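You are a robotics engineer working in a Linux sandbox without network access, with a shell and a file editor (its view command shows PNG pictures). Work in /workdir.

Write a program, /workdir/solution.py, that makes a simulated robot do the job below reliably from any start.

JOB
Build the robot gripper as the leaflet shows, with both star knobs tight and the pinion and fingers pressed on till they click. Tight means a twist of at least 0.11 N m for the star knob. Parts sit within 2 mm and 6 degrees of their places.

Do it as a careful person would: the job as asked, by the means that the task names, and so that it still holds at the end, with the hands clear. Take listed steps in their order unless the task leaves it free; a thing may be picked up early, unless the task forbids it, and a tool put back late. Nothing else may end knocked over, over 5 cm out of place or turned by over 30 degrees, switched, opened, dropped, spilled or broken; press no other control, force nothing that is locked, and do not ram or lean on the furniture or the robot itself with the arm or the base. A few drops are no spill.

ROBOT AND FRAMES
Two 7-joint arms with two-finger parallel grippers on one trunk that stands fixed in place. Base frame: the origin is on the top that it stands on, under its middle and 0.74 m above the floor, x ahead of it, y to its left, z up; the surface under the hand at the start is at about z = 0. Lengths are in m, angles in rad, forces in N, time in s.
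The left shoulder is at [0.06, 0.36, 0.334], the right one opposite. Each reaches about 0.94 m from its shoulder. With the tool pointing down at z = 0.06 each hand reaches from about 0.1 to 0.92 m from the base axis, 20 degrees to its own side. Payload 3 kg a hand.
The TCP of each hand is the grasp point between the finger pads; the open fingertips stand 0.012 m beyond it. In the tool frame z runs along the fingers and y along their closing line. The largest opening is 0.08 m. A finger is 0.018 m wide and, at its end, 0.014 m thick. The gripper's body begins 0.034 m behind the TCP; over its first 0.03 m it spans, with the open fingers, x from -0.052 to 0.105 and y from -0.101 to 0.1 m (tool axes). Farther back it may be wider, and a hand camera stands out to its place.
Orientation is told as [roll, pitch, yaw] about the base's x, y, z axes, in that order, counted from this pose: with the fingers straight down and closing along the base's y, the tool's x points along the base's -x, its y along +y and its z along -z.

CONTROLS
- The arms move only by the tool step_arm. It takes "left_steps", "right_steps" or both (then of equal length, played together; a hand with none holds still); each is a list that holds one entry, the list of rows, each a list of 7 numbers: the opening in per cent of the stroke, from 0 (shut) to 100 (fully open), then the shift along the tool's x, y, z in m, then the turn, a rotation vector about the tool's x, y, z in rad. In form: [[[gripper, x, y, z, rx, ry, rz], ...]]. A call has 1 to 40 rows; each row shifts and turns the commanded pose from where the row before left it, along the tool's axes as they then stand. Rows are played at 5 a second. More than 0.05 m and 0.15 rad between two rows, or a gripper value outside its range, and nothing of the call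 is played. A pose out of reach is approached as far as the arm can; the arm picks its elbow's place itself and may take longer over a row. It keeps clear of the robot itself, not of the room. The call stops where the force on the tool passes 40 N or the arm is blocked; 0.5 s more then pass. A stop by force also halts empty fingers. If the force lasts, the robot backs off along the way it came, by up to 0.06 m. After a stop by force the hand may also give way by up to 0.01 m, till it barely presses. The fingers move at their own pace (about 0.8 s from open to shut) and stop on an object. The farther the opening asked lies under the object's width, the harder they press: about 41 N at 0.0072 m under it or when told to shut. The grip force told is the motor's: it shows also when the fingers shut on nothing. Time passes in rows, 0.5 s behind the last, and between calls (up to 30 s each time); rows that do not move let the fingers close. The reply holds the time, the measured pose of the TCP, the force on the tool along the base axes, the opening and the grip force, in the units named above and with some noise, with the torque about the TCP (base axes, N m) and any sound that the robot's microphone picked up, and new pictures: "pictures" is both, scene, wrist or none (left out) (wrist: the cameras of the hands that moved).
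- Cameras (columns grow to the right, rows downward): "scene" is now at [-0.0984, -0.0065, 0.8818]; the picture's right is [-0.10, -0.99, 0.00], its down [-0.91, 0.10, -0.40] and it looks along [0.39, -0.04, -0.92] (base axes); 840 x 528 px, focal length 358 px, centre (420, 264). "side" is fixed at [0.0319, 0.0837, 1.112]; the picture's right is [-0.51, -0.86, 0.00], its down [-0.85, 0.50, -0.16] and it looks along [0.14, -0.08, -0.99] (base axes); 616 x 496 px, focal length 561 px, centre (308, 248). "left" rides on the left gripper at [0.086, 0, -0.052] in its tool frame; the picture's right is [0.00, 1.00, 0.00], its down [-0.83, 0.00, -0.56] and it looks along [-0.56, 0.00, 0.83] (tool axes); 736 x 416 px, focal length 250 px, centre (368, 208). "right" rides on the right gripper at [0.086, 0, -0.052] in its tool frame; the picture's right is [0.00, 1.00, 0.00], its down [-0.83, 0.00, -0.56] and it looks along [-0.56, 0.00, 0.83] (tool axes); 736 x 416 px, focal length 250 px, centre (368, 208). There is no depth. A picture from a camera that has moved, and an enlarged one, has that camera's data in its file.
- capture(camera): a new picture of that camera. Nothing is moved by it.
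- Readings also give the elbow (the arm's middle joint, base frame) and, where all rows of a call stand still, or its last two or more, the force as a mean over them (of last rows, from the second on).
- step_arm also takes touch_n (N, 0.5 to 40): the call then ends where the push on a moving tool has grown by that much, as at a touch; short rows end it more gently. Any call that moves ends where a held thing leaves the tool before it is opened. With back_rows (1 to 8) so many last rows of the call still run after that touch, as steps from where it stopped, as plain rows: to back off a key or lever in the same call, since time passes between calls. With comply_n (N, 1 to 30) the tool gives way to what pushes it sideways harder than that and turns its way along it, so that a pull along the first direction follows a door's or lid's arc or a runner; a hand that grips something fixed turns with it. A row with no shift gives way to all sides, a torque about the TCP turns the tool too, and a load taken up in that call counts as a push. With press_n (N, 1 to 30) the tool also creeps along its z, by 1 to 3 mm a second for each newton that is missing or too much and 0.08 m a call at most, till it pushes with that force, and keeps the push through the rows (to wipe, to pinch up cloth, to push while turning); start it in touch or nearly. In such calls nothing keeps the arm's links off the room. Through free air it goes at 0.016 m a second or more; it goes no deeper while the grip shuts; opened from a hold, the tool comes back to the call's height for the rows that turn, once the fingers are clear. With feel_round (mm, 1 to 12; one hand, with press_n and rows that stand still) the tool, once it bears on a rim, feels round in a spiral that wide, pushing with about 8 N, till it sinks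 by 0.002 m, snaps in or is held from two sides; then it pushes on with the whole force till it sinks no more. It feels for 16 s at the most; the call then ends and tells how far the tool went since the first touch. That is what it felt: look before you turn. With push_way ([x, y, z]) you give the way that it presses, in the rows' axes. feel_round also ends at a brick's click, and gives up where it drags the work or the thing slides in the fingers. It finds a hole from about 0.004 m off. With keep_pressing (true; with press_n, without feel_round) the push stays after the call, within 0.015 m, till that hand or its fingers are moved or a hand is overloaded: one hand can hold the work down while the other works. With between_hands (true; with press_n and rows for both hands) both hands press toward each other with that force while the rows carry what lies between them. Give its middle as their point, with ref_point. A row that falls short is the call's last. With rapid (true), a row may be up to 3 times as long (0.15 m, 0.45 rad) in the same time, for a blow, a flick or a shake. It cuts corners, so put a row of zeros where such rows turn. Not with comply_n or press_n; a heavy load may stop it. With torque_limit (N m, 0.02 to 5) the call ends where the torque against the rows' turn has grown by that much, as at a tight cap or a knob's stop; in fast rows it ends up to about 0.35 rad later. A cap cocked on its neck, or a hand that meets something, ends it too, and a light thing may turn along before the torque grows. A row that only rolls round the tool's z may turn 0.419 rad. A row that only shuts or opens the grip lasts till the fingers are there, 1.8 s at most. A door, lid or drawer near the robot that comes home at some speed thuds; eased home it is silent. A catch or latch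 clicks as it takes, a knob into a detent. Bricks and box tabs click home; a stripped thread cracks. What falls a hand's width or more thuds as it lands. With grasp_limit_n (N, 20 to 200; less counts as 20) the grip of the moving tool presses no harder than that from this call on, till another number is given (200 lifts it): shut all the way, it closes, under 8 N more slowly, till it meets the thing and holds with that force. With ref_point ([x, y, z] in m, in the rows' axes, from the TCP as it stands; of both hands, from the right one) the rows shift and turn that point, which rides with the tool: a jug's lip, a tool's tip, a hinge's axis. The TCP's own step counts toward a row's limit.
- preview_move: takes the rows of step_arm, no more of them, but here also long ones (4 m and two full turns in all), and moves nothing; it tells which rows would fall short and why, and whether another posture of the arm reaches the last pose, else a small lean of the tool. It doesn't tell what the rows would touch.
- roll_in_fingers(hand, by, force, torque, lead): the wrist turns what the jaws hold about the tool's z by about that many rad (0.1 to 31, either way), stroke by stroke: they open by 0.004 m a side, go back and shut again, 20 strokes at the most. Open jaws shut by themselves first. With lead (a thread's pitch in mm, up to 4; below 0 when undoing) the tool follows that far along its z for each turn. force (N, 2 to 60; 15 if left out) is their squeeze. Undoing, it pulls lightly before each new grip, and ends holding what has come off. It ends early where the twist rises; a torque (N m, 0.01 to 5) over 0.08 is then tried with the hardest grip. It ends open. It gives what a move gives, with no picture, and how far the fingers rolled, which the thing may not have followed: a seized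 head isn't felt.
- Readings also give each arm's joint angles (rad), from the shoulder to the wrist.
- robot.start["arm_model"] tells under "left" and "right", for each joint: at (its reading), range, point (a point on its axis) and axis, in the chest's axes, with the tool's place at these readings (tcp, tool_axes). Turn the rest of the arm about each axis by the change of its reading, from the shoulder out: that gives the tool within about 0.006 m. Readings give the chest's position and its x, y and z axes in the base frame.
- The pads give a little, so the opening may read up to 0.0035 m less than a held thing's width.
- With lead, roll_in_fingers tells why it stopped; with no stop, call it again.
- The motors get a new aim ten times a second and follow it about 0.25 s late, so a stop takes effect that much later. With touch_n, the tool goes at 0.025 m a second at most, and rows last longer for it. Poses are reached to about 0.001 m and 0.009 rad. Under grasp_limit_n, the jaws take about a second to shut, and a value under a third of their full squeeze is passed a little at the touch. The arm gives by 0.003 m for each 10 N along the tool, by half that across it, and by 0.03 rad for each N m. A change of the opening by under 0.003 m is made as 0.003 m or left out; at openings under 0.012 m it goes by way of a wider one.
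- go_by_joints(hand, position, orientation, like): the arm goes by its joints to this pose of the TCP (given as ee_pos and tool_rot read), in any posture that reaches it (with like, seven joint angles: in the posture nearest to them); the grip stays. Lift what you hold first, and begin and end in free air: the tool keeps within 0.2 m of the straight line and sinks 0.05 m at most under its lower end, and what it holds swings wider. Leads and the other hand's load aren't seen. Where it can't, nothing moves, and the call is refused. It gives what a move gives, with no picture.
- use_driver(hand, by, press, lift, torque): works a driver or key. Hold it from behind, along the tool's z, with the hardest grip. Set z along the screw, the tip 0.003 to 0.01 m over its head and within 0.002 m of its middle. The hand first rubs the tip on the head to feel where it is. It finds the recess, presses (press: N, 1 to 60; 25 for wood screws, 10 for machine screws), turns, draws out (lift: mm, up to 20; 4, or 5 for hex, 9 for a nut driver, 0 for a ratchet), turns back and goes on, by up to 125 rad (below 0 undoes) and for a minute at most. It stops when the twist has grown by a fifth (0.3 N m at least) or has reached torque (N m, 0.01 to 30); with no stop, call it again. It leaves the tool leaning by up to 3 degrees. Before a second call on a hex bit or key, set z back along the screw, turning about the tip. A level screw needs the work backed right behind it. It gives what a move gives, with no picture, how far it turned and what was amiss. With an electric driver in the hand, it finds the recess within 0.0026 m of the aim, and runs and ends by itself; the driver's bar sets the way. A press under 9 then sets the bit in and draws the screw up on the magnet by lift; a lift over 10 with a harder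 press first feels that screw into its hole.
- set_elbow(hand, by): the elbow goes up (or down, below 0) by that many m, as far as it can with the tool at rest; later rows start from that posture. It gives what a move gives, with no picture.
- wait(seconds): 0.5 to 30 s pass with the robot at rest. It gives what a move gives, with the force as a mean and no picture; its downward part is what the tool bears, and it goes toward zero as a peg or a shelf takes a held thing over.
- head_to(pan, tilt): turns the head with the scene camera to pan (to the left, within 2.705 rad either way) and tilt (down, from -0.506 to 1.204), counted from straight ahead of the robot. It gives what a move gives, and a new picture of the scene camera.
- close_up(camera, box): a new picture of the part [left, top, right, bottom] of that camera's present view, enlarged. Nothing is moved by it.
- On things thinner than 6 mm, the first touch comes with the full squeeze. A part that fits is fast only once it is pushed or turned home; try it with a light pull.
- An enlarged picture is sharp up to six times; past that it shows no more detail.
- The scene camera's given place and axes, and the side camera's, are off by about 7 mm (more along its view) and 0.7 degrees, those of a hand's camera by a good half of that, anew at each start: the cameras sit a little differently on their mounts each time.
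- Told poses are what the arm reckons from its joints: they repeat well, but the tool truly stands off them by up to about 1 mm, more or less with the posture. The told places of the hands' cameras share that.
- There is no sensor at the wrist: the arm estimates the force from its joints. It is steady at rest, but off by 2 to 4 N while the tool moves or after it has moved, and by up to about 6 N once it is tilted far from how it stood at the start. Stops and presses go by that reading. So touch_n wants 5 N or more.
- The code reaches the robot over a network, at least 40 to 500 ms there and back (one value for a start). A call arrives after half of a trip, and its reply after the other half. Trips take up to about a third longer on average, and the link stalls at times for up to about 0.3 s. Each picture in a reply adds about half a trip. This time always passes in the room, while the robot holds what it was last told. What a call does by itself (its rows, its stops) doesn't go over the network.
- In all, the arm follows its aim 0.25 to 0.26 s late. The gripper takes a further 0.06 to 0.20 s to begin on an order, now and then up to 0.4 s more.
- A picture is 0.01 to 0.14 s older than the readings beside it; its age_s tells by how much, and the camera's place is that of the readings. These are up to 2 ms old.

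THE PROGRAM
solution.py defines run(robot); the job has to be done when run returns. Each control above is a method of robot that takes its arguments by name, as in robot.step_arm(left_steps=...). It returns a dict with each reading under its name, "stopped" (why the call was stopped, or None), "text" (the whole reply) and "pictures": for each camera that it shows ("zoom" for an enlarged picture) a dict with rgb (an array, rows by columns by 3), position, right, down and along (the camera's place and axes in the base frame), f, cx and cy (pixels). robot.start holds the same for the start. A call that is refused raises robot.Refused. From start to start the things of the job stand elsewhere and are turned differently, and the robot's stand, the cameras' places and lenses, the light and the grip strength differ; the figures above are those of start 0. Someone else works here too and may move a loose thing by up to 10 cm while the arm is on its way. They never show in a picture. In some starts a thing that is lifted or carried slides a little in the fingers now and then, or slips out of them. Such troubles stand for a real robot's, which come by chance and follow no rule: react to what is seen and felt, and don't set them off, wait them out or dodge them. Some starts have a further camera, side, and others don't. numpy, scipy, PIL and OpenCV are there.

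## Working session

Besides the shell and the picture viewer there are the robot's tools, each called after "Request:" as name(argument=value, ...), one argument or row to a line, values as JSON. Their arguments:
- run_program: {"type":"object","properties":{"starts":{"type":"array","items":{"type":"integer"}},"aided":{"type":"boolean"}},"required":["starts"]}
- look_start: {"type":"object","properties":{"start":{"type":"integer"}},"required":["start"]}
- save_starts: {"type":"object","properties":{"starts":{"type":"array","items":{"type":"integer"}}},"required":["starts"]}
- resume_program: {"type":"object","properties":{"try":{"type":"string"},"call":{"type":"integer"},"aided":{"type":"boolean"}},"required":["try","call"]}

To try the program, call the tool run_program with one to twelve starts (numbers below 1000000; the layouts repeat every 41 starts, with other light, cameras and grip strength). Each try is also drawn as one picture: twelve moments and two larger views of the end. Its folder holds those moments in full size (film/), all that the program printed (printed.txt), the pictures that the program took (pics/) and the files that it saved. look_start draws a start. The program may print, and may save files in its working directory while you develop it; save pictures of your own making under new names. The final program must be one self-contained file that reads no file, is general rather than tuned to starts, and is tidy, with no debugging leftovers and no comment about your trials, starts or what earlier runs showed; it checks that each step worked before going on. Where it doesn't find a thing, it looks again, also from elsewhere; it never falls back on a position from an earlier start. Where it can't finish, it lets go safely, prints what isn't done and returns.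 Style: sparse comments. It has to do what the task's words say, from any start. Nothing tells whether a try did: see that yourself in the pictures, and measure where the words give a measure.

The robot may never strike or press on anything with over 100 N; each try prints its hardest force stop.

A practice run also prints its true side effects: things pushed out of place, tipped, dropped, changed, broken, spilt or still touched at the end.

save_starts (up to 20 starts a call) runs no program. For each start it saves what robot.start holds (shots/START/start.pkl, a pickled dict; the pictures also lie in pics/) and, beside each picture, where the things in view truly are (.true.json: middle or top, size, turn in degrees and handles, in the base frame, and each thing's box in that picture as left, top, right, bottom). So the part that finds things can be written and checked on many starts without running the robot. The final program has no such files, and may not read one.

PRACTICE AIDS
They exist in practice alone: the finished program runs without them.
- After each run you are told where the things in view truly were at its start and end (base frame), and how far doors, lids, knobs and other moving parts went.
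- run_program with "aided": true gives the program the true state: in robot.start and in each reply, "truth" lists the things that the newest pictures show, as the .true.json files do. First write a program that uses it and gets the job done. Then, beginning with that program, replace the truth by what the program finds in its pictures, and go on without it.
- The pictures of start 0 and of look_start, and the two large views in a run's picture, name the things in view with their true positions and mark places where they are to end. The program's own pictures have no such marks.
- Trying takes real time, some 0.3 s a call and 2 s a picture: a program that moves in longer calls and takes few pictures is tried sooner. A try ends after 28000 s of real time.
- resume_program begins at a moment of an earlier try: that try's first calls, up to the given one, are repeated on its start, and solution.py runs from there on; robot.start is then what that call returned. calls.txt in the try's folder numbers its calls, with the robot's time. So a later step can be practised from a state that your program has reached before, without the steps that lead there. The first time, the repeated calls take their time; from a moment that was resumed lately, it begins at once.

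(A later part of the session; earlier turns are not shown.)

```bash
cd /workdir; cat src/75_plan.py src/80_build.py src/90_run.py
```

```text
# ---------------------------------------------------------------- the leaflet's steps and the ways to do them

def from_above(x, y, z, width, yaws=(0,)):
    return [Grip(at(x, y, z, yaw) @ pose(R=DOWN), width * MM) for yaw in yaws]


# Each part's seat in the body's frame, and the step whose part carries it.
Step = namedtuple("Step", "kind seat parent", defaults=(0,))
STEPS = [Step("body", at()), Step("servo", at(-10, 0, 4)), Step("pinion", at(0, 0, 38)),
         Step("rack", at(0, -19, 30)), Step("rack", at(0, 19, 30, PI)),
         Step("spacer", at(64, 0, 30)), Step("spacer", at(-64, 0, 30)), Step("cover", at(0, 0, 48)),
         Step("knob", at(64, 0, 53)), Step("knob", at(-64, 0, 53)),
         Step("finger", at(30, 0, 54, PI), 3), Step("finger", at(-30, 0, 54), 4),
         Step("tip", at(30, 0, 86, PI), 10), Step("tip", at(-30, 0, 86), 11)]
KNOBS = [n for n, step in enumerate(STEPS) if step.kind == "knob"]

# Heights over the seat in mm: where the part meets the work, how far the hand lowers it, and below which it is in.
Fit = namedtuple("Fit", "grips meets lowest inside touch")
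FITS = {"servo": Fit(from_above(0, 0, 38, 20, (0, PI)), 27, 8.5, 11, 12),
        "pinion": Fit(from_above(0, 0, 13, 26.2, [PI / 16]), 8, -1, 4.5, 8),
        "rack": Fit(from_above(30, 0, 32.5, 7, (0, PI)), 16, -0.5, 2.5, 12),
        "spacer": Fit(from_above(0, 0, 20, 12), 30, 0.5, 3, 12),
        "cover": Fit(from_above(0, 0, 10, 56), 18, 0, 2.5, 12),
        "knob": Fit(from_above(0, 0, 17, 18.4), 7, 2, 6.5, 5),
        "finger": Fit(from_above(0, 0, 28.6, 14, (0, PI)), 12, -1, 8, 10),
        "tip": Fit(from_above(0, 0, 22, 20.6) + from_above(0, 0, 22, 14.7, [PI / 2]), 24, -1, 19, 12)}

# Where the shut fingertips press a part home.
THUMBS = {"servo": from_above(-8, 0, 45.4, 0, (0, PI)), "pinion": from_above(0, 0, 20.3, 0),
          "finger": from_above(0, 20, 28.3, 0, (PI / 2, -PI / 2)), "tip": from_above(0, 0, 40.3, 0, (0, PI / 2))}

# How one hand holds the cover while the other rolls the knob at its +x end to and fro.
HOLDS = [at(-66, 0, 50) @ pose(R=turn((0, -math.radians(tilt), 0)) @ rz(side) @ DOWN)
         for side, tilts in ((PI, (55, 65, 75)), (0, (25, 35, 45))) for tilt in tilts]
HOLD_LANE = 0.05
AWKWARD = 2.8
STROKE = PI / 2
ROLLS = np.linspace(0, STROKE, 4)

Way = namedtuple("Way", "cost arm grip seat q")
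Team = namedtuple("Team", "cost arm start q hold holder_q")


class Planner(Handler):
    def used_by(self, n):
        """The things that are off the table by step n."""
        return [t for t in self.things if t.kind in {s.kind for s in STEPS[:n]} - {STEPS[n].kind}]

    def way_in(self, n, T, arm, grip):
        """The best way for a hand with that grip down to a seat of a body at T, or None."""
        kind, spins, found = STEPS[n].kind, SPINS.get(STEPS[n].kind, 1), []
        space = self.space(arm, grip.width + 8 * MM, self.used_by(n))
        for spin in range(0, spins, math.ceil(spins / 8)):
            seat = STEPS[n].seat @ at(yaw=2 * PI * spin / spins)
            lane = space.lane(T @ seat @ grip.T, UP * (FITS[kind].meets + 50) * MM)
            stroke = FULL_STROKE
            if lane and kind == "knob":
                stroke = space.free_roll(nearest(arm.hand, T @ seat @ grip.T, lane[1])[0])
            if lane and stroke > 2:
                found.append(Way(lane[0] + 0.4 * (FULL_STROKE - stroke) + self.effort(arm, lane[1]), arm, grip, seat, lane[1]))
        return min(found, key=lambda way: way.cost, default=None)

    def ways_in(self, n, T, grips):
        return [way for way in (self.way_in(n, T, arm, grip) for arm in self.arms for grip in grips) if way]

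    def team(self, n, T):
        """The best way for one hand to roll a knob of a body at T while the other holds the far end, or None."""
        end, skip, options, teams = at(yaw=PI * (STEPS[n].seat[0, 3] < 0)), self.used_by(n), [], []
        for arm in (arm for arm in self.arms if (T @ end)[1, 0] * np.sign(FOOT[arm.hand][1]) > 0.2):
            space = self.space(arm, 0.03, skip)
            for start in (end @ at(64, 0, 71, yaw) @ pose(R=DOWN) for yaw in np.arange(12) * PI / 6):
                path = [lifted(T @ start, RISE)] + [T @ start @ at(yaw=a) for a in ROLLS]
                stance = space.tool_room(path).min() > 6 * MM and space.stance(path)
                options += [(*stance, arm, start, path)] if stance else []
        for cost, q, arm, start, path in sorted(options, key=lambda o: o[0]):
            if any(team.cost < cost + 0.5 for team in teams):
                break
            Q = [p for S, a in zip(path, (0, *ROLLS)) for p in nearest(arm.hand, S, q + a * np.eye(7)[6])]
            beside = [balls.reshape(-1, 4) for balls in arm_balls(arm.hand, np.array(Q), hand_balls(0.03))]
            space = self.space(self.other(arm), 0.075, skip, beside)
            lanes = [(space.lane(T @ end @ H, -HOLD_LANE * (T @ end @ H)[:3, 2]), end @ H) for H in HOLDS]
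            teams += [Team(cost + lane[0], arm, start, q, hold, lane[1]) for lane, hold in lanes if lane]
        return min((team for team in teams if team.cost < AWKWARD), key=lambda team: team.cost, default=None)

    def site_cost(self, T):
        """How awkward the worst of the remaining steps is with the body at T; None if one can't be done."""
        worst = 0.0
        for n in range(len(self.body.members), len(STEPS)):
            costs = [way.cost for way in self.ways_in(n, T, FITS[STEPS[n].kind].grips)]
            if not costs or T[2, 2] < 0.98:
                return None
            worst = max(worst, min(costs))
        for n in KNOBS[max(len(self.body.members) - 1 - KNOBS[0], 0):]:
            team = self.team(n, T)
            if not team and len(self.body.members) > KNOBS[0]:
                return None
            worst = max(worst, team.cost if team else 2 * AWKWARD)
        return worst

    def good_site(self, T):
        cost = self.site_cost(T)
        return cost if cost is not None and cost < AWKWARD else None

    def move_body(self):
        if len(self.body.members) > 10 or not self.shift(self.body, self.site_cost):
            raise Trouble("there is no way to bring the body to a better place")

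    def prospect(self, thing, choices, T):
        """The cost of going on with a thing once it lies at T, or None."""
        if T[2, 2] < 0.98:
            choices = [(2, arm, grip) for grip in regrips(thing.kind, T) if grip.rest[2, 2] > T[2, 2] + 0.3
                       for arm in self.arms]
        return min((pick.cost for pick in self.picks(thing, T, choices, 2)), default=None)

    def make_room(self, thing, prospect):
        """Looks closer at a thing that no hand gets to, draws it out of its corner, or moves a neighbour away."""
        for arm in self.hover(thing.middle, 0.12, 1) if thing.source else ():
            self.calibrate(arm) if not arm.calibrated else self.identify(arm, thing)
            return self.glance(arm)
        probe_ball = np.array([[*thing.middle[:2], 0.05, 0.0]])
        cornered = min(self.space(arm, 0.0, self.things).gap(probe_ball) for arm in self.arms) < 0.11
        if cornered and self.drag(thing, prospect):
            return None
        gaps = {t: clearance(t.boxes(), thing.middle) for t in self.things if t not in (thing, self.body)}
        for other in sorted((t for t in gaps if gaps[t] < 0.13), key=gaps.get):
            if self.shift(other, lambda T: 0.0 if dist(T[:3, 3], thing.middle) > 0.15 else None):
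                return None
        if clearance(self.body.boxes(), thing.middle) > 0.13 or not self.shift(self.body, self.site_cost):
            raise self.forget(thing, f"no hand gets to the {thing.kind}")
        return None

    def fetch(self, n):
        """Takes a part for step n in a grip that suits its seat, and gives the arm that has it."""
        kind = STEPS[n].kind
        for _ in range(10):
            choices = [way[:3] for way in self.ways_in(n, self.body.T, FITS[kind].grips)]
            things = self.loose(kind)
            things = [t for t in things if t.T[2, 3] > 0.025] or [t for t in things if t.merit > 0.45] or things
            picks = [pick for t in things if t.upright for pick in self.picks(t, t.T, choices)]
            if not choices:
                self.move_body()
            elif not things:
                self.seek(kind)
            elif picks:
                pick = min(picks, key=lambda p: p.cost)
                if self.take(pick):
                    return pick.arm
            elif not any(self.shift(t, partial(self.prospect, t, choices)) for t in things):
                thing = max(things, key=lambda t: t.source is not None)
                self.make_room(thing, partial(self.prospect, thing, choices))
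        raise Trouble(f"no way was found to take a {kind}")


# ---------------------------------------------------------------- building

PECKS = [(0, 0), (1.2, 0), (-1.2, 0), (0, 1.2), (0, -1.2), (2.4, 0), (-2.4, 0)]
SPIRAL = [(r * math.cos(k * PI / 3), r * math.sin(k * PI / 3)) for k, r in enumerate([0, 0, *np.linspace(0.7, 1.5, 14), 0, 0])]
CLICKING = ("pinion", "finger")
PUSH_FITS = CLICKING + ("tip",)
LOOSE = ("rack", "spacer", "cover")
PITCH = 0.8


class Builder(Planner):
    def __init__(self, robot):
        super().__init__(robot)
        self.clicks, self.slides = 0, 0

    def find_body(self, near=None):
        if not self.loose("body"):
            self.search("body", near)
        found = max(self.loose("body"), key=lambda t: t.merit)
        self.body = self.body or found
        self.body.T, self.body.source = found.T, found.source
        self.things = [t for t in self.things if t is not found] + [self.body]

    def prepare(self):
        """Finds the kit, and sees to it that the body stands where both hands can work on it."""
        if not self.body:
            self.survey()
            self.find_body()
        self.calibrate(min(self.arms, key=lambda arm: (not arm.calibrated, dist(FOOT[arm.hand], self.body.middle))))
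        for _ in range(3):
            cost = self.site_cost(self.body.T)
            note("site", self.body.middle, round(heading(self.body.T), 2), cost)  #DEV
            if cost is None:
                self.move_body()
            elif cost < AWKWARD or not self.shift(self.body, self.good_site):
                break
        for arm in self.arms:
            self.calibrate(arm)

    def see_body(self, arm):
        """Measures the body anew, and gives the picture; it has to be about where the hand was sent for."""
        before = self.body.T
        view = self.identify(arm, self.body)
        moved = offset(before, self.body.T)
        if dist(moved[:3]) > 0.02 or dist(moved[3:]) > 0.3:
            raise Trouble("the body has moved")
        return view

    def measure(self, view, n, ranges):
        """Where a picture shows the part of step n, in the body's frame, and how well."""
        body, screens = self.body, view.screens
        kind, seat = body.members[n]
        view.screens = screens + [(SHAPES[k], body.T @ S) for m, (k, S) in enumerate(body.members) if m != n]
        T, quality = locate(view, SHAPES[kind], body.T @ seat, ranges, 2 * np.array(ranges))
        snap("member_" + kind, view, [(SHAPES[kind], T)])  #DEV
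        note("  member", kind, round(quality, 2), mm(offset(body.T @ STEPS[n].seat, T)))  #DEV
        view.screens = screens
        return inv(body.T) @ T, quality

    def line_up(self, arm, n):
        """Brings a held part just over its seat, and gives the seat."""
        body, (kind, _, parent) = self.body, STEPS[n]
        way = self.way_in(n, body.T, arm, arm.grip)
        if not way:
            raise Trouble(f"the {arm.hand} hand can't get to the {kind}'s seat")
        self.engage(arm, way.q)
        steep, seat = self.see_body(arm), way.seat
        if parent:
            S, quality = self.measure(steep, parent, (0.004, 0.002, 0, 0, 0, 0))
            S = S if quality > 0.25 else body.members[parent][1]
            seat = pose((S - STEPS[parent].seat)[:3, 3] * [1, 1, 0]) @ seat
        if arm.settle(lifted(body.T @ seat, (FITS[kind].meets + 5) * MM) @ inv(arm.hold), 0.005, touch_n=12)["stopped"]:
            raise Trouble(f"the {kind} met something over its seat")
        if self.has_slid(arm) and self.slides < 2:
            self.slides += 1
            raise Trouble(f"the {kind} slid in the jaws")
        if kind != "cover":
            low = arm.look(body.points(), 0.0)
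            body.T, _ = triangulate(steep, low, body.shape, body.T, body.spin)
            snap("near_" + kind, low, [(body.shape, body.T)])  #DEV
        return seat

    def sink(self, arm, seat):
        """Lowers the held part into its seat; where it catches, circles under a light push, then tries to the side."""
        kind = arm.load.kind
        fit, goal = FITS[kind], self.body.T @ seat @ inv(arm.hold)
        for x, y in PECKS:
            aim = goal @ at(x, y)
            arm.settle(lifted(aim, (fit.meets + 2) * MM))
            arm.glide(lifted(aim, fit.lowest * MM), np.clip(fit.meets / 16, 0.7, 1.5) * MM, touch_n=fit.touch)
            note("  in", kind, x, y, mm(offset(self.body.T @ seat, arm.T @ arm.hold)), arm.read("contact_force"))  #DEV
            if kind in PUSH_FITS and arm.T[2, 3] - goal[2, 3] > fit.inside * MM:
                arm.play([arm.aim @ at(*p) for p in SPIRAL], press_n=7)
                note("  spiral", kind, mm(offset(self.body.T @ seat, arm.T @ arm.hold)), arm.read("contact_force"))  #DEV
            if arm.T[2, 3] - goal[2, 3] < fit.inside * MM:
                return
        raise Trouble(f"the {kind} doesn't go in")

    def press(self, arm, kind):
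        """Presses harder and harder till the part clicks, or once if it isn't one that does."""
        for force in (14, 22, 30) if kind in CLICKING else (16,):
            arm.play([arm.aim] * 9, press_n=force)
            note("  press", kind, force, mm(arm.T[2, 3]), arm.read("contact_force"), arm.width)  #DEV
            if self.link.clicks > self.clicks:
                break
        arm.ease()

    def wind(self, arm, n):
        """Starts a knob on its thread, bearing lightly on it."""
        arm.glide(lifted(arm.aim, -1.5 * MM))
        arm.roll(self.space(arm, 0.027, self.used_by(n)).free_roll(arm.q))

    def mount(self, n):
        kind, self.clicks = STEPS[n].kind, self.link.clicks
        arm = self.fetch(n)
        try:
            seat = self.line_up(arm, n)
            self.sink(arm, seat)
        except Lost as lost:
            # A part that slips out right over its seat may have fallen in.
            seat = STEPS[n].seat
            if lost.kind != kind or dist(lost.place[:2], (self.body.T @ seat @ arm.grip.T)[:2, 3]) > 0.006:
                raise
        self.body.set_member(n, kind, lifted(seat, 4.5 * MM * (kind == "knob")))
        held, arm.load, self.slides = arm.load, None, 0
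        if held and kind == "knob":
            self.wind(arm, n)
        elif held and kind in PUSH_FITS:
            self.press(arm, kind)
        self.let_go(arm, 8 * MM)
        arm.rise(RISE)

    def painted(self, view, kind, T):
        """Whether a picture has a part's colour where the part would be."""
        return paint(colours(view, self.tone), kind)[silhouette(view, SHAPES[kind], T, view.size[::-1]) > 0].mean() > 0.2

    def inspect(self, n, limit):
        """Tells whether the part of step n lies less than limit over its seat, looking from elsewhere if need be."""
        body, (kind, seat, _) = self.body, STEPS[n]
        P, seen = put(body.T @ seat, SHAPES[kind].middle), None
        spin = {"spacer": 0, "knob": PI / 6, "pinion": 0.1}.get(kind, 0.03)
        along, aside = (0.006, 0.002) if kind == "rack" else (0.002, max(limit, 0.003))
        near = [arm for arm in self.arms if dist(arm.T[:3, 3], P + UP * RISE) < 0.06]
        for arm in itertools.chain(near, self.hover(P, 0.1, 2)):
            view = self.identify(arm, body)
            S, quality = self.measure(view, n, (along, 0.002, 0.005, 0, 0, spin))
            there = quality > 0.38 if kind in ("spacer", "knob") else quality > 0.25 and self.painted(view, kind, body.T @ S)
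            seen = S if there else seen
            if there and S[2, 3] - seat[2, 3] < limit and dist(S[:2, 3], seat[:2, 3]) < aside:
                if kind == "knob":
                    body.set_member(n, kind, pose((*seat[:2, 3], S[2, 3]), S[:3, :3]))
                return True
        if n == len(body.members) - 1 and (seen is None or kind in LOOSE):
            body.drop_member()
            self.things += [] if seen is None else [Thing(kind, body.T @ seen)]
            raise Lost(f"the {kind} isn't in its seat", kind, P * [1, 1, 0] if seen is None else None)
        return False

    def go_over(self, n, grips):
        """Brings an empty hand over a seat, and gives its way and its picture of the body."""
        ways = self.ways_in(n, self.body.T, grips)
        if not ways:
            self.move_body()
            raise Trouble(f"no hand got to the {STEPS[n].kind}")
        way = min(ways, key=lambda way: way.cost)
        way.arm.jaws(0.027)
        self.engage(way.arm, way.q)
        return way, self.see_body(way.arm)

    def thumb(self, n):
        """Presses a part home with the shut fingertips, and tells whether they went all the way down."""
        kind, height = STEPS[n].kind, 1.0
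        (_, arm, grip, seat, _), _ = self.go_over(n, THUMBS[kind])
        arm.shut(0.0)
        goal = self.body.T @ pose(self.body.members[n][1][:3, 3], seat[:3, :3]) @ grip.T
        if not arm.glide(lifted(goal, FITS[kind].inside * MM + 0.004), 0.005, touch_n=12)["stopped"]:
            arm.glide(lifted(goal, -4 * MM), 0.001, touch_n=8)
            self.press(arm, kind)
            if kind in CLICKING and self.link.clicks == self.clicks:
                arm.glide(lifted(arm.T, -0.016), 0.0015, touch_n=39)
            height = arm.T[2, 3] - goal[2, 3]
            note("  thumb", kind, mm(height))  #DEV
        arm.rise(RISE)
        arm.jaws(0.04)
        return self.link.clicks > self.clicks if kind in CLICKING else height < 1.5 * MM

    def fit(self, n):
        """Does step n, or what is left of it, and checks it."""
        kind = STEPS[n].kind
        if len(self.body.members) == n:
            self.mount(n)
        if kind in CLICKING:
            home = self.inspect(n, 8 * MM) and self.link.clicks > self.clicks
        else:
            home = self.inspect(n, (8 if kind == "knob" else 2.2) * MM)
        if not home and not (kind in THUMBS and self.thumb(n) and self.inspect(n, 8 * MM)):
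            raise Trouble(f"the {kind} doesn't go home")

    def twist(self, arm, start, force, torque):
        """Rolls a knob by one stroke from that pose of the hand, and tells whether the twist rose to the torque."""
        if arm.settle(start, 0.028)["stopped"]:
            raise Trouble("the jaws don't get round the knob")
        reply = self.link.call("roll_in_fingers", hand=arm.hand, by=STROKE, force=force, torque=torque, lead=PITCH)
        note("  twist", force, torque, mm(offset(start, arm.T)), np.round(arm.q, 2), [(t["centre"][2], t["yaw"]) for t in _S["truth"] if t["name"] in ("star knob", "gripper body") and t["centre"][2] > 0.02])  #DEV
        arm.aim = arm.T
        arm.jaws(0.028)
        return "rose to the torque" in reply["text"]

    def screw_down(self, arm, n, start):
        """Runs a knob down, then tells whether the hardest grip feels it tight too, or turns it no further."""
        seat = STEPS[n].seat
        height, headings = self.body.members[n][1][2, 3] - seat[2, 3], []
        for k in range(40):
            if self.twist(arm, lifted(start, max(height - k * PITCH * MM * STROKE / (2 * PI), 0)), 15, 0.14):
                break
        self.body.set_member(n, "knob", seat)
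        for _ in range(5):
            if self.twist(arm, start, 60, 0.17):
                return True
            arm.glide(lifted(arm.aim, 0.018))
            view = arm.look(put(self.body.T @ seat, SHAPES["knob"].corners), 0.012)
            S, quality = self.measure(view, n, (0.001, 0.001, 0.003, 0, 0, PI / 6))
            headings.append(heading(S) if quality > 0.25 else math.nan)
            if len(headings) > 1 and abs(wrap(headings[-1] - headings[-2], PI / 3)) < 0.12:
                return True
        return False

    def tighten(self, n):
        """Screws a knob down while the other hand keeps the body from turning."""
        body, team = self.body, self.team(n, self.body.T)
        if not team:
            self.move_body()
            raise Trouble("the hands didn't get to the knob together")
        arm, holder = team.arm, self.other(team.arm)
        arm.jaws(0.028)
        holder.jaws(0.075)
        self.engage(arm, team.q)
        self.see_body(arm)
        self.travel(holder, team.holder_q)
        if holder.glide(body.T @ team.hold, 0.005, touch_n=12)["stopped"] or not holder.shut(0.056):
            raise Trouble("the other hand doesn't get hold of the cover")
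        steep = self.see_body(arm)
        if arm.glide(lifted(body.T @ team.start, 0.018), 0.005, touch_n=12)["stopped"]:
            raise Trouble("something is in the way over the knob")
        body.T, _ = triangulate(steep, arm.look(body.points(), 0.0), body.shape, body.T, body.spin)
        tight = self.screw_down(arm, n, body.T @ team.start)
        arm.rise(RISE)
        holder.jaws(0.075)
        holder.glide(nudge(holder.aim, (0, 0, -HOLD_LANE, 0, 0, 0)))
        if not tight or not self.inspect(n, 2 * MM):
            raise Trouble("the knob doesn't come down tight on the cover")


# ---------------------------------------------------------------- the whole job

MISHAPS = (Trouble, ValueError, ArithmeticError, IndexError, cv2.error)


class Job(Builder):
    def back_off(self):
        """Opens the jaws that carry nothing, and lifts the hands out of the work."""
        for arm in self.arms:
            arm.aim = arm.T
            if not arm.load and arm.opening == 0:
                arm.jaws(arm.width + 0.008)
            load = filling(arm.load.boxes(arm.hold) if arm.load else [])
            if arm.T[2, 3] < 0.2 and self.space(arm, arm.width, load=load).tool_room(arm.T) < 0.02:
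                arm.rise(RISE)

    def recover(self, trouble):
        place = getattr(trouble, "place", None)
        self.back_off()
        if self.body and self.body not in self.things + [arm.load for arm in self.arms]:
            self.find_body(place)
        elif place is not None:
            self.seek(trouble.kind, place)
        elif self.body:
            self.glance(min(self.arms, key=lambda arm: arm.T[2, 3]), clutter=True)
        for arm in self.arms:
            if arm.load:
                self.put_aside(arm)

    def persist(self, step, attempts=14):
        """Tries a step till it works, and gives the last trouble if it never does."""
        trouble = None
        for arm in self.arms:
            arm.barred = []
        for _ in range(attempts):
            try:
                if trouble:
                    self.recover(trouble)
                step()
                return None
            except MISHAPS as mishap:
                trouble = mishap
                dump(self, "trouble")  #DEV
                say("TROUBLE", repr(mishap), "" if isinstance(mishap, Trouble) else __import__("traceback").format_exc())  #DEV
        return trouble

    def withdraw(self):
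        """Leaves both hands empty and away from the work."""
        self.back_off()
        for arm in self.arms:
            if arm.load:
                self.put_aside(arm)
        for arm in sorted(self.arms, key=lambda arm: -arm.T[2, 3]):
            self.park(arm)

    def set_down_here(self):
        for arm in self.arms:
            if arm.load:
                self.lower(arm)

    def tasks(self):
        found = [("finding the kit", self.prepare)]
        for n, step in enumerate(STEPS[1:], 1):
            found.append((f"fitting a {step.kind}", partial(self.fit, n)))
            if step.kind == "knob":
                found.append(("tightening a knob", partial(self.tighten, n)))
        return found


def run(robot):
    job = Job(robot)
    tasks = job.tasks()
    tasks = resumed(job, tasks)  #DEV
    for k, (name, step) in enumerate(tasks):
        checkpoint(job, name, len(tasks) - k)  #DEV
        trouble = job.persist(step)
        if trouble:
            print(f"Stopped, since {trouble}. Not done: {', '.join(name for name, _ in tasks[k:])}.")
            break
    else:
        print("The gripper is built.")
    if job.persist(job.withdraw, 2):
        job.persist(job.set_down_here, 1)
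        print("The arms could not be parked.")
```

```bash
cd /workdir; cat src/60_rig.py src/65_scout.py; cat dev/mc.py
```

```text
# ---------------------------------------------------------------- the table and the two arms

PARKED = {hand: np.array([0.7 * s, -0.45, 0, -2.35, 0, 1.4, -0.8 * s]) for hand, s in zip(HANDS, (1, -1))}
MAST = ([box(at(yaw=k * PI / 4), -49, 49, -20, 20, 0, 60) for k in range(4)]
        + [box(at(), -34, 34, -34, 34, 60, 84), box(at(), -110, 75, -25, 25, 84, 107),
           box(pose((0, 0, 0.104), turn((0, -0.11, 0))), -40, 16, -22, 22, 0, 900), box(at(), -200, -20, -70, 70, 780, 1000)])
FENCE = box(at(), -600, 800, 790, 1200, 0, 1200)


class Thing:
    """A part of the kit. Its source is the wide picture that showed it, till it has been seen from close by."""

    def __init__(self, kind, T, merit=1.0, source=None):
        self.kind, self.shape, self.T, self.merit, self.source = kind, SHAPES[kind], T, merit, source
        self.members = [(kind, np.eye(4))]

    def boxes(self, T=None):
        T = self.T if T is None else T
        return [box(T @ seat, *b) for kind, seat in self.members for b in BULK[kind]]

    def points(self, T=None):
        corners = list(itertools.product(*zip(self.shape.low, self.shape.high)))
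        return put(self.T if T is None else T, corners)

    @property
    def middle(self):
        return put(self.T, self.shape.middle)

    @property
    def upright(self):
        return self.T[2, 2] > 0.98

    @property
    def spin(self):
        """How far to look for its heading."""
        return 0 if self.kind == "spacer" and self.upright else 0.06

    def set_member(self, n, kind, seat):
        self.members[n:n + 1] = [(kind, seat)]
        self.shape = merged([(SHAPES[k], S) for k, S in self.members])

    def drop_member(self):
        self.members.pop()
        self.set_member(0, *self.members[0])


class Clutter:
    kind = "clutter"

    def __init__(self, T, size, source=None):
        self.T, self.size, self.source = T, np.array(size), source

    def boxes(self):
        return [(lifted(self.T, self.size[2] / 2), self.size / 2)]


class Rig:
    def __init__(self, robot):
        self.link = Link(robot)
        self.arms = [Arm(self.link, hand) for hand in HANDS]
        self.things, self.bulky, self.clutter, self.walls = [], [], [], []

    def other(self, arm):
        return self.arms[arm is self.arms[0]]

    def everything(self, skip=()):
        return [t for t in self.things + self.bulky + self.clutter + self.walls if t not in skip]

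    def space(self, arm, opening, skip=(), beside=None, load=np.zeros((0, 4))):
        """The room for an arm with that opening and load, beside the other arm's balls (parked, if not given)."""
        other = self.other(arm).hand
        beside = arm_balls(other, PARKED[other], hand_balls(0.08)) if beside is None else beside
        balls = np.vstack([np.vstack(beside) + [0, 0, 0, 25 * MM], BASE_BALLS[other]])
        boxes = MAST + [FENCE] + [b for t in self.everything(skip) for b in t.boxes()]
        return Space(arm.hand, np.vstack([hand_balls(min(opening, 0.08)), load]), boxes, balls, arm.barred)

    def travel(self, arm, q):
        """Brings an arm to a posture, and plans anew where it strays."""
        other = self.other(arm)
        load = filling(arm.load.boxes(arm.hold) if arm.load else [])
        space = self.space(arm, arm.width, (), arm_balls(other.hand, other.q, hand_balls(other.width)), load)
        for _ in range(4):
            route = space.route(arm.q, q)
            if route is None:
                break
            if arm.follow(route):
                return
        arm.barred.append(chain(arm.hand, q)[7])
        raise Trouble(f"the {arm.hand} arm finds no free way")

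    def park(self, arm):
        if dist(arm.q, PARKED[arm.hand]) > 0.2:
            self.travel(arm, PARKED[arm.hand])

    def engage(self, arm, q):
        self.park(self.other(arm))
        self.travel(arm, q)

    def effort(self, arm, q):
        """The cost of bringing an arm to that posture."""
        other = self.other(arm)
        return 0.12 * dist(arm.q, q) + 0.3 * (dist(other.q, PARKED[other.hand]) > 0.2)

    def viewpoints(self, arm, P, height, yaws=np.arange(12) * PI / 6):
        """(cost, posture, heading) for upright poses of the hand from which its camera sees P."""
        space, found = self.space(arm, arm.width), []
        for yaw in yaws:
            T = pose(P + UP * height, rz(yaw) @ DOWN) @ pose((0.35 * height - 0.07, 0, 0))
            stance = space.tool_room(T) > 0.02 and space.stance([T])
            if stance:
                found.append((*stance, yaw))
        return found


# ---------------------------------------------------------------- looking for things

CELLS = np.array(list(itertools.product(np.arange(-0.04, 0.66, 0.02), np.arange(-0.9, 0.62, 0.02), [0.01])))
SURE = 0.33


def overlap(a, b, margin):
    """Whether the middle of one of two things lies in the other, as seen from above."""
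    return any(clearance(s.boxes(), t.boxes()[0][0][:3, 3] * [1, 1, 0] + np.linspace(0, 0.02, 5)[:, None] * UP).min() < margin
               for s, t in ((a, b), (b, a)))


class Scout(Rig):
    def __init__(self, robot):
        super().__init__(robot)
        self.tone, self.decoys, self.body, self.latest, self.drift = None, [], None, None, np.zeros(3)

    def head_view(self, pan=0.0):
        """A picture of the scene camera, shifted by as much as its earlier ones were off."""
        picture = self.link.call("head_to", pan=pan, tilt=1.2)["pictures"]["scene"]
        self.latest = View(dict(picture, position=picture["position"] + self.drift))
        return self.latest

    def map_wall(self):
        """Measures the table's tint and its far edge, and gives the picture."""
        view = self.head_view()
        self.tone = table_tone(view)
        self.walls = [Clutter(pose((far_edge(view, colours(view, self.tone)) + 0.23, 0, 0)), (0.5, 3, 1.2), view)]
        note("wall", self.walls[0].T[0, 3] - 0.25)  #DEV
        return view

    def survey(self):
        """Clears the view, then finds the kit and all that stands around it."""
        self.things, self.bulky, self.clutter = [], [], [Clutter(at(600), (0.44, 2.4, 0.29))]
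        self.map_wall()
        for arm in self.arms:
            arm.glide(pose((-0.04, 0, max(0.36 - arm.T[2, 3], 0))) @ arm.T)
        for arm in self.arms:
            self.park(arm)
        views, self.clutter = {"scene": self.map_wall(), **{arm.hand: arm.wide() for arm in self.arms}}, []
        masks = {view: colours(view, self.tone) for view in views.values()}
        seen = [(score, thing, view) for view in masks for score, thing in bulky_things(view, masks[view])
                if clearance(self.walls[0].boxes(), thing.T[:3, 3]) > 0.06]
        for score, thing, view in sorted(seen, key=lambda s: -s[0]):
            if all(dist(thing.T[:2, 3], t.T[:2, 3]) > (0.4 if t.kind == thing.kind else 0.15) for t in self.bulky):
                thing.refit(view, masks[view])
                self.bulky.append(thing)
                note("bulky", thing.kind, view.tool is None, round(score, 2), thing.T[:2, 3], round(math.degrees(heading(thing.T))))  #DEV
        cells = CELLS
        for camera, view in views.items():
            cells = self.scan(camera, view, cells, SHAPES)
        for view in masks:
            self.map_clutter(view, masks[view])

    def map_clutter(self, view, masks):
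        known = self.everything()
        for patch, P in islands(view, ~masks["wood"], masks["wood"], 100 * MM ** 2, 0.02, 0.6):
            outline = view.ground(cv2.findNonZero(patch)[:, 0], 0.008)[:, :2]
            middle, size, angle = cv2.minAreaRect(outline.astype(np.float32))
            steep = dist(P[:2], view.eye[:2]) < 1.2 * view.eye[2]
            if steep and max(size) < 0.17 and min(size) > 0.008 and masks["odd"][patch > 0].mean() > 0.3:
                thing = Clutter(pose((*middle, 0), rz(math.radians(angle))), (*size, min(0.8 * min(size), 0.06)), view)
                if not any(overlap(thing, t, 0.005 if t.source is view else 0.02) for t in known):
                    self.clutter.append(thing)

    def scan(self, camera, view, cells, kinds):
        """Looks closely at those cells of the table that a wide picture shows, and gives back the others."""
        masks = colours(view, self.tone)
        px = float(view.scale(view.ground(view.size / 2)))
        table = masks["wood"].astype(np.uint8)
        for patch, _ in islands(view, ~masks["wood"], masks["wood"], 0, 0.02, 0.5):
            table |= cv2.dilate(patch, disc(2))
        self.record(view, view, [k for k in kinds if SHAPES[k].radius * px > 22])
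        uv = view.project(cells)
        facing = unit(view.eye - cells)
        todo = view.shows(uv, 6) & (sample(table, uv) > 0) & (facing[:, 2] > 0.62) & (facing @ view.T[:3, 2] < -0.3)
        done = np.zeros(len(cells), bool)
        size = np.round(view.size * np.clip(0.75 * MM * px, 1 / 6, 0.6)).astype(int)
        corners = np.array(list(itertools.product(*(np.linspace(0, n, 25).astype(int) for n in view.size - size))))
        rim = np.minimum(0.025 * px, size / 8)
        inside = (np.abs(uv - (corners + size / 2)[:, None]) < size / 2 - rim).all(2)
        while (inside @ (todo & ~done).astype(int)).max() > min(25, len(cells) // 20):
            best = (inside @ (todo & ~done).astype(int)).argmax()
            picture = self.link.zoom(camera, corners[best], size)
            picture = dict(picture, position=view.told[:3, 3])
            self.record(View(picture, offset(view.told, view.T), view.tool, view.screens), view, kinds)
            done |= inside[best] & todo
        return cells[~done]

    def record(self, view, source, kinds):
        masks, work = colours(view, self.tone), [t for t in self.things if t is self.body]
        view.screens = view.screens + [(t.shape, t.T) for t in work]
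        for kind in kinds:
            rivals = self.loose(kind)
            shape = self.body.shape if kind == "body" and self.body and len(self.body.members) > 1 else None
            for merit, T in spot(view, masks, kind, shape, kind == "body" and not self.body):
                if kind in ("pinion", "knob") and T[2, 2] < -0.98:
                    T = T @ pose(R=turn((PI, 0, 0)))
                T = grounded(SHAPES[kind], T, RESTS[kind][0][2, 3])
                thing = Thing(kind, T, merit - 0.15 * (kind == "spacer" and T[2, 2] < 0.9), source)
                twins = [t for t in rivals if dist(t.middle, thing.middle) < 0.02 + thing.shape.radius / 2][:1]
                rivals = [t for t in rivals if t not in twins]
                twins += [t for t in self.things if t.kind != kind and overlap(thing, t, 0.004)]
                refuted = any(k == kind and dist(P, thing.middle) < 0.02 for k, P in self.decoys)
                sight = np.linspace(thing.middle, view.eye, 200)
                refuted |= clearance([FENCE] + [b for t in self.bulky + work for b in t.boxes()], sight).min() == 0
                beaten = any(t.merit + 0.15 * (t.kind == kind and t.source is not source) > thing.merit for t in twins)
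                if thing.merit > SURE and not refuted and not beaten:
                    note("  seen", kind, round(thing.merit, 2), thing.middle, "up", T[2, :3], round(math.degrees(heading(T))))  #DEV
                    self.things = [t for t in self.things if t not in twins] + [thing]
                    self.clutter = [c for c in self.clutter if not (c.source and overlap(c, thing, 0.005))]

    def loose(self, kind):
        return [t for t in self.things if t.kind == kind]

    def hover(self, P, height, count):
        """Yields an arm each time that its camera is over P, seeing it from another side."""
        options = [(c + self.effort(a, q) + 2 * (not a.calibrated), a, q, yaw)
                   for a in self.arms for c, q, yaw in self.viewpoints(a, P, height)]
        for _ in range(count):
            if options:
                _, arm, q, yaw = min(options, key=lambda o: o[0])
                options = [o for o in options if abs(wrap(o[3] - yaw)) > 1.8]
                self.engage(arm, q)
                if not arm.load:
                    arm.jaws(0.08)
                yield arm

    def lookouts(self, near):
        """Yields (camera, wide picture, cells to scan) from one place after another, beginning near that place."""
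        def around(P):
            return CELLS[np.linalg.norm(CELLS - P, axis=1) < 0.2]

        for arm in self.hover(near, 0.24, 2) if near is not None else ():
            yield arm.hand, arm.wide(), around(near)
        for arm in self.arms:
            self.park(arm)
        for pan in (0.9, -0.9) if near is None else ():
            yield "scene", self.head_view(pan), around(np.zeros(3))
        yield "scene", self.head_view(), CELLS
        for arm in self.arms:
            yield arm.hand, arm.wide(), CELLS
        places = [(0.12, 0.12), (0.12, -0.12), (0.4, 0.2), (0.4, -0.2), (0.3, -0.6), (0.3, 0.5), (0.1, -0.65)]
        for P in [t.middle * [1, 1, 0] for t in [self.body] if t] + [np.array([*p, 0]) for p in places]:
            for arm in self.hover(P, 0.24, 2):
                yield arm.hand, arm.wide(), around(P)

    def search(self, kind, near=None):
        """Looks about for a part of that kind that it didn't know of; only briefly while it knows of another."""
        before = len(self.loose(kind))
        note("search", kind, near)  #DEV
        for k, (camera, view, cells) in enumerate(self.lookouts(near)):
            self.scan(camera, view, cells, [kind])
            if len(self.loose(kind)) > before or before and k > 0:
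                return
        self.decoys = []
        raise Trouble(f"no {kind} is to be seen")

    def forget(self, thing, why):
        """Gives up what is known of a thing; a doubtful one is not believed again at that place."""
        self.things.remove(thing)
        self.decoys += [(thing.kind, thing.middle)] * bool(thing.merit < 0.5)
        return Lost(why, thing.kind, thing.middle * [1, 1, 0] if thing.merit > 0.5 else None)

    def identify(self, arm, thing):
        """Measures a thing from close by, and gives the picture."""
        view = arm.look(thing.points(), 0.016 + thing.source.slack if thing.source else 0.012)
        masks, fits = colours(view, self.tone), []
        if thing is not self.body and self.body in self.things:
            view.screens.append((self.body.shape, self.body.T))
        options = [thing.T]
        if arm.calibrated and thing.kind in ("body", "servo") and (thing.source or len(thing.members) == 1):
            hub = pose(put(thing.T, (0, 0, 0.015)))
            options.append(hub @ at(yaw=PI) @ inv(hub) @ thing.T)
        for T in options:
            T, quality = slide(view, thing.shape, T, 0.012 if thing.source else 0.006, thing.spin)
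            fits.append((quality * (1.1 if thing.upright else 1), T))
        if max(f[0] for f in fits) < 0.33 or thing is not self.body:
            fits += spot(view, masks, thing.kind, thing.shape if len(thing.members) > 1 else None)
        fits = [(merit, T, [t for t in self.loose(thing.kind) if t is not thing and t is not self.body
                            and dist(t.middle, put(T, thing.shape.middle)) < 0.015]) for merit, T in fits]
        merit, T, doubles = max(fits, key=lambda f: f[0] / (1.5 if f[2] else 1))
        snap("see_" + thing.kind, view, [(thing.shape, T)])  #DEV
        note("identify", thing.kind, arm.hand, [round(f[0], 2) for f in fits], mm(put(T, thing.shape.middle) - thing.middle), "up", T[2, :3], "z", mm(T[2, 3]))  #DEV
        if merit < (0.2 if thing is self.body else 0.27):
            raise self.forget(thing, f"the {thing.kind} isn't where it was")
        self.correct(thing.source, (put(T, thing.shape.middle) - thing.middle) * [1, 1, 0])
        self.things = [t for t in self.things if t not in doubles]
        thing.T, thing.merit, thing.source = T, 1.0, None
        self.clutter = [c for c in self.clutter if not (c.source and overlap(c, thing, 0.005))]
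        return view

    def correct(self, source, error):
        """What one picture showed is off by about the same amount all over."""
        if source and dist(error) < source.slack:
            source.slack = 0.012
            self.drift = self.drift + error * (source is self.latest)
            for thing in self.everything():
                if thing.source is source:
                    thing.T = pose(error) @ thing.T

    def glance(self, arm, clutter=False):
        """Measures the leaflet or carton next to a hand anew and, if asked, maps what else lies there."""
        near = [t for t in self.bulky if clearance(t.boxes(), arm.T[:3, 3] - UP * 0.02) < 0.14]
        if arm.calibrated and (near or clutter):
            view = arm.wide()
            masks = colours(view, self.tone)
            for thing in near:
                thing.refit(view, masks)
            if clutter:
                self.map_clutter(view, masks)

    def calibrate(self, arm):
        """Finds how the hand's camera sits, from four views of the body."""
        if arm.calibrated:
            return
        body, views = self.body, []
        arm.jaws(0.08)
        sets = list(itertools.combinations(self.viewpoints(arm, body.middle, 0.11), 4))
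        if not sets or not body.upright:
            raise Trouble(f"the {arm.hand} hand can't get over the body")
        best = min(sets, key=lambda s: sum(o[0] for o in s) + 2 * abs(sum(np.exp(1j * o[2]) for o in s)))
        for _, q, _ in sorted(best, key=lambda o: o[1][6], reverse=bool(arm.q[6] > 0)):
            self.engage(arm, q)
            views.append(arm.look(body.points(), 0.012) if views else self.identify(arm, body))
        result = hand_eye(views, body.shape, lifted(body.T, -body.T[2, 3]))
        if result is None:
            raise Trouble("the views of the body don't agree")
        (arm.mount, body.T), arm.calibrated = result, True
        self.identify(arm, body)
"""Monte Carlo of scattered parts in the mock. usage: mc.py [-v] seed0 seed1"""
from mock import *
import mock, copy, pickle
def sites(layouts=None):
    out = {}
    for s in layouts or range(41):
        f = f'/workdir/dev/sites/{s}.pkl'
        if not os.path.exists(f) and layouts:
            mock.LAYOUT = s; Fake.held = {}; job = Job(Fake(s))
            job.persist(job.prepare)
            pickle.dump(dict(things=[(t.kind, t.T) for t in job.things], walls=[(t.T, t.size) for t in job.walls],
                             bulky=[(t.kind, t.T) for t in job.bulky], clutter=[(t.T, t.size) for t in job.clutter]), open(f, 'wb'))
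        if os.path.exists(f): out[s] = pickle.load(open(f, 'rb'))
    return out
FEET = [box(pose(FOOT[h]), -150, 72, -70, 70, 0, 140) for h in HANDS]
def build(seed, S):
    rng = np.random.default_rng(seed); s = sorted(S)[seed % len(S)]; st = S[s]
    mock.LAYOUT = s; Fake.held = {}; job = Job(Fake(s))
    for a in job.arms: job.link.robot.q[a.hand] = PARKED[a.hand].copy(); job.link.robot.aim[a.hand] = chain(a.hand, PARKED[a.hand])[7]; a.calibrated = True
    job.link.now = job.link.robot.reply()
    for a in job.arms: a.aim = a.T
    job.things = [Thing(k, T) for k, T in st['things']]
    job.walls = [Clutter(*w) for w in st['walls']]; job.clutter = [Clutter(*w) for w in st['clutter']]
    job.bulky = [Bulky(k, (*T[:2, 3], heading(T))) for k, T in st['bulky']]
    job.find_body()
    n = int(rng.choice([1, 2, 3, 3, 4, 4, 5, 6, 7, 8, 9, 10, 10, 11, 11, 12, 13]))
    for k in range(1, n):
        c = job.loose(STEPS[k].kind)
        if c:
            t = c[rng.integers(len(c))]; job.things.remove(t)
            if t.kind == 'cover': job.clutter.append(Clutter(lifted(t.T, -t.T[2, 3]), (0.072, 0.072, 0.012)))
        job.body.set_member(k, STEPS[k].kind, STEPS[k].seat)
    kind = STEPS[n].kind; c = job.loose(kind)
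    if not c: return None
    thing = c[rng.integers(len(c))]
    for t in c:
        if t is not thing and STEPS[n - 1].kind != kind: t.kind_hidden = True
    slip = rng.random() < 0.7
    if kind == 'cover':
        job.clutter.append(Clutter(lifted(thing.T, -thing.T[2, 3]), (0.072, 0.072, 0.012))); slip = True
    rests = RESTS[kind][kind == 'cover':]
    R = pose(R=rz(rng.uniform(0, 2 * PI))) @ rests[rng.integers(len(rests))] if slip else thing.T.copy()
    origin = thing.middle if rng.random() < 0.6 else job.free_places(thing)[0][1][:3, 3]
    R[:2, 3] += origin[:2] - put(R, thing.shape.middle)[:2]
    boxes = MAST + FEET + [b for t in job.everything([thing]) for b in t.boxes()]
    P = put(R, thing.shape.P[::7]); free = lambda d: clearance(boxes, P + d).min() > (0.001 if slip else 0.008)
    for _ in range(50):
        way = rz(rng.uniform(0, 2 * PI)) @ X; L = rng.uniform(0.03, 0.16 if slip else 0.1)
        steps = np.arange(0.0, L, 0.002); ok = [free(way * k) for k in steps]
        if not any(ok): continue
        first = ok.index(True); last = ok.index(False, first) - 1 if False in ok[first:] else len(ok) - 1
        if last < len(ok) - 1: last = max(first, last - int(rng.integers(0, 10)) * (rng.random() < 0.6))
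        if (P + way * steps[last])[:, 0].min() > -0.04: break
    else: return None
    thing.T = pose(way * steps[last]) @ R
    return job, n, thing, s
def trial(seed, S):
    b = build(seed, S)
    if not b: return
    job, n, thing, s = b; EV.clear(); t0 = time.process_time(); where = thing.middle.copy(); up = thing.T[2, :3].copy()
    mates = [t for t in job.loose(thing.kind) if t is not thing]
    loose = job.loose
    job.loose = lambda kind: [t for t in loose(kind) if t not in mates]
    def search(kind, near=None):
        if thing not in job.things and thing not in [a.load for a in job.arms]: job.things.append(thing)
    job.search = search
    try: trouble = job.persist(lambda: job.fetch(n), 3)
    except SystemError as e: trouble = e
    near = min([(float(clearance(t.boxes(), where)), t.kind) for t in job.everything([thing])] + [(float(clearance(MAST, where)), 'mast'), (float(clearance(FEET, where)), 'foot')])
    print('FAIL' if trouble else 'ok', seed, f'L{s} n{n}', thing.kind, np.round(where[:2], 3), 'up', np.round(up, 1), f'{near[1]}{near[0]*1000:.0f}', f'{time.process_time()-t0:.0f}s', '|', ' | '.join(e[:60] for e in EV[:8]), flush=True)
_drag = Job.drag
def drag(self, thing, *a):
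    before = thing.middle; r = _drag(self, thing, *a); ev('drag', r, mm(dist(thing.middle, before))); return r
Job.drag = drag
if __name__ == '__main__':
    S = sites(); a = [int(x) for x in sys.argv[1:] if x.isdigit()]
    for seed in (range(a[0], a[1]) if '-r' in sys.argv else a): trial(seed, S)
```

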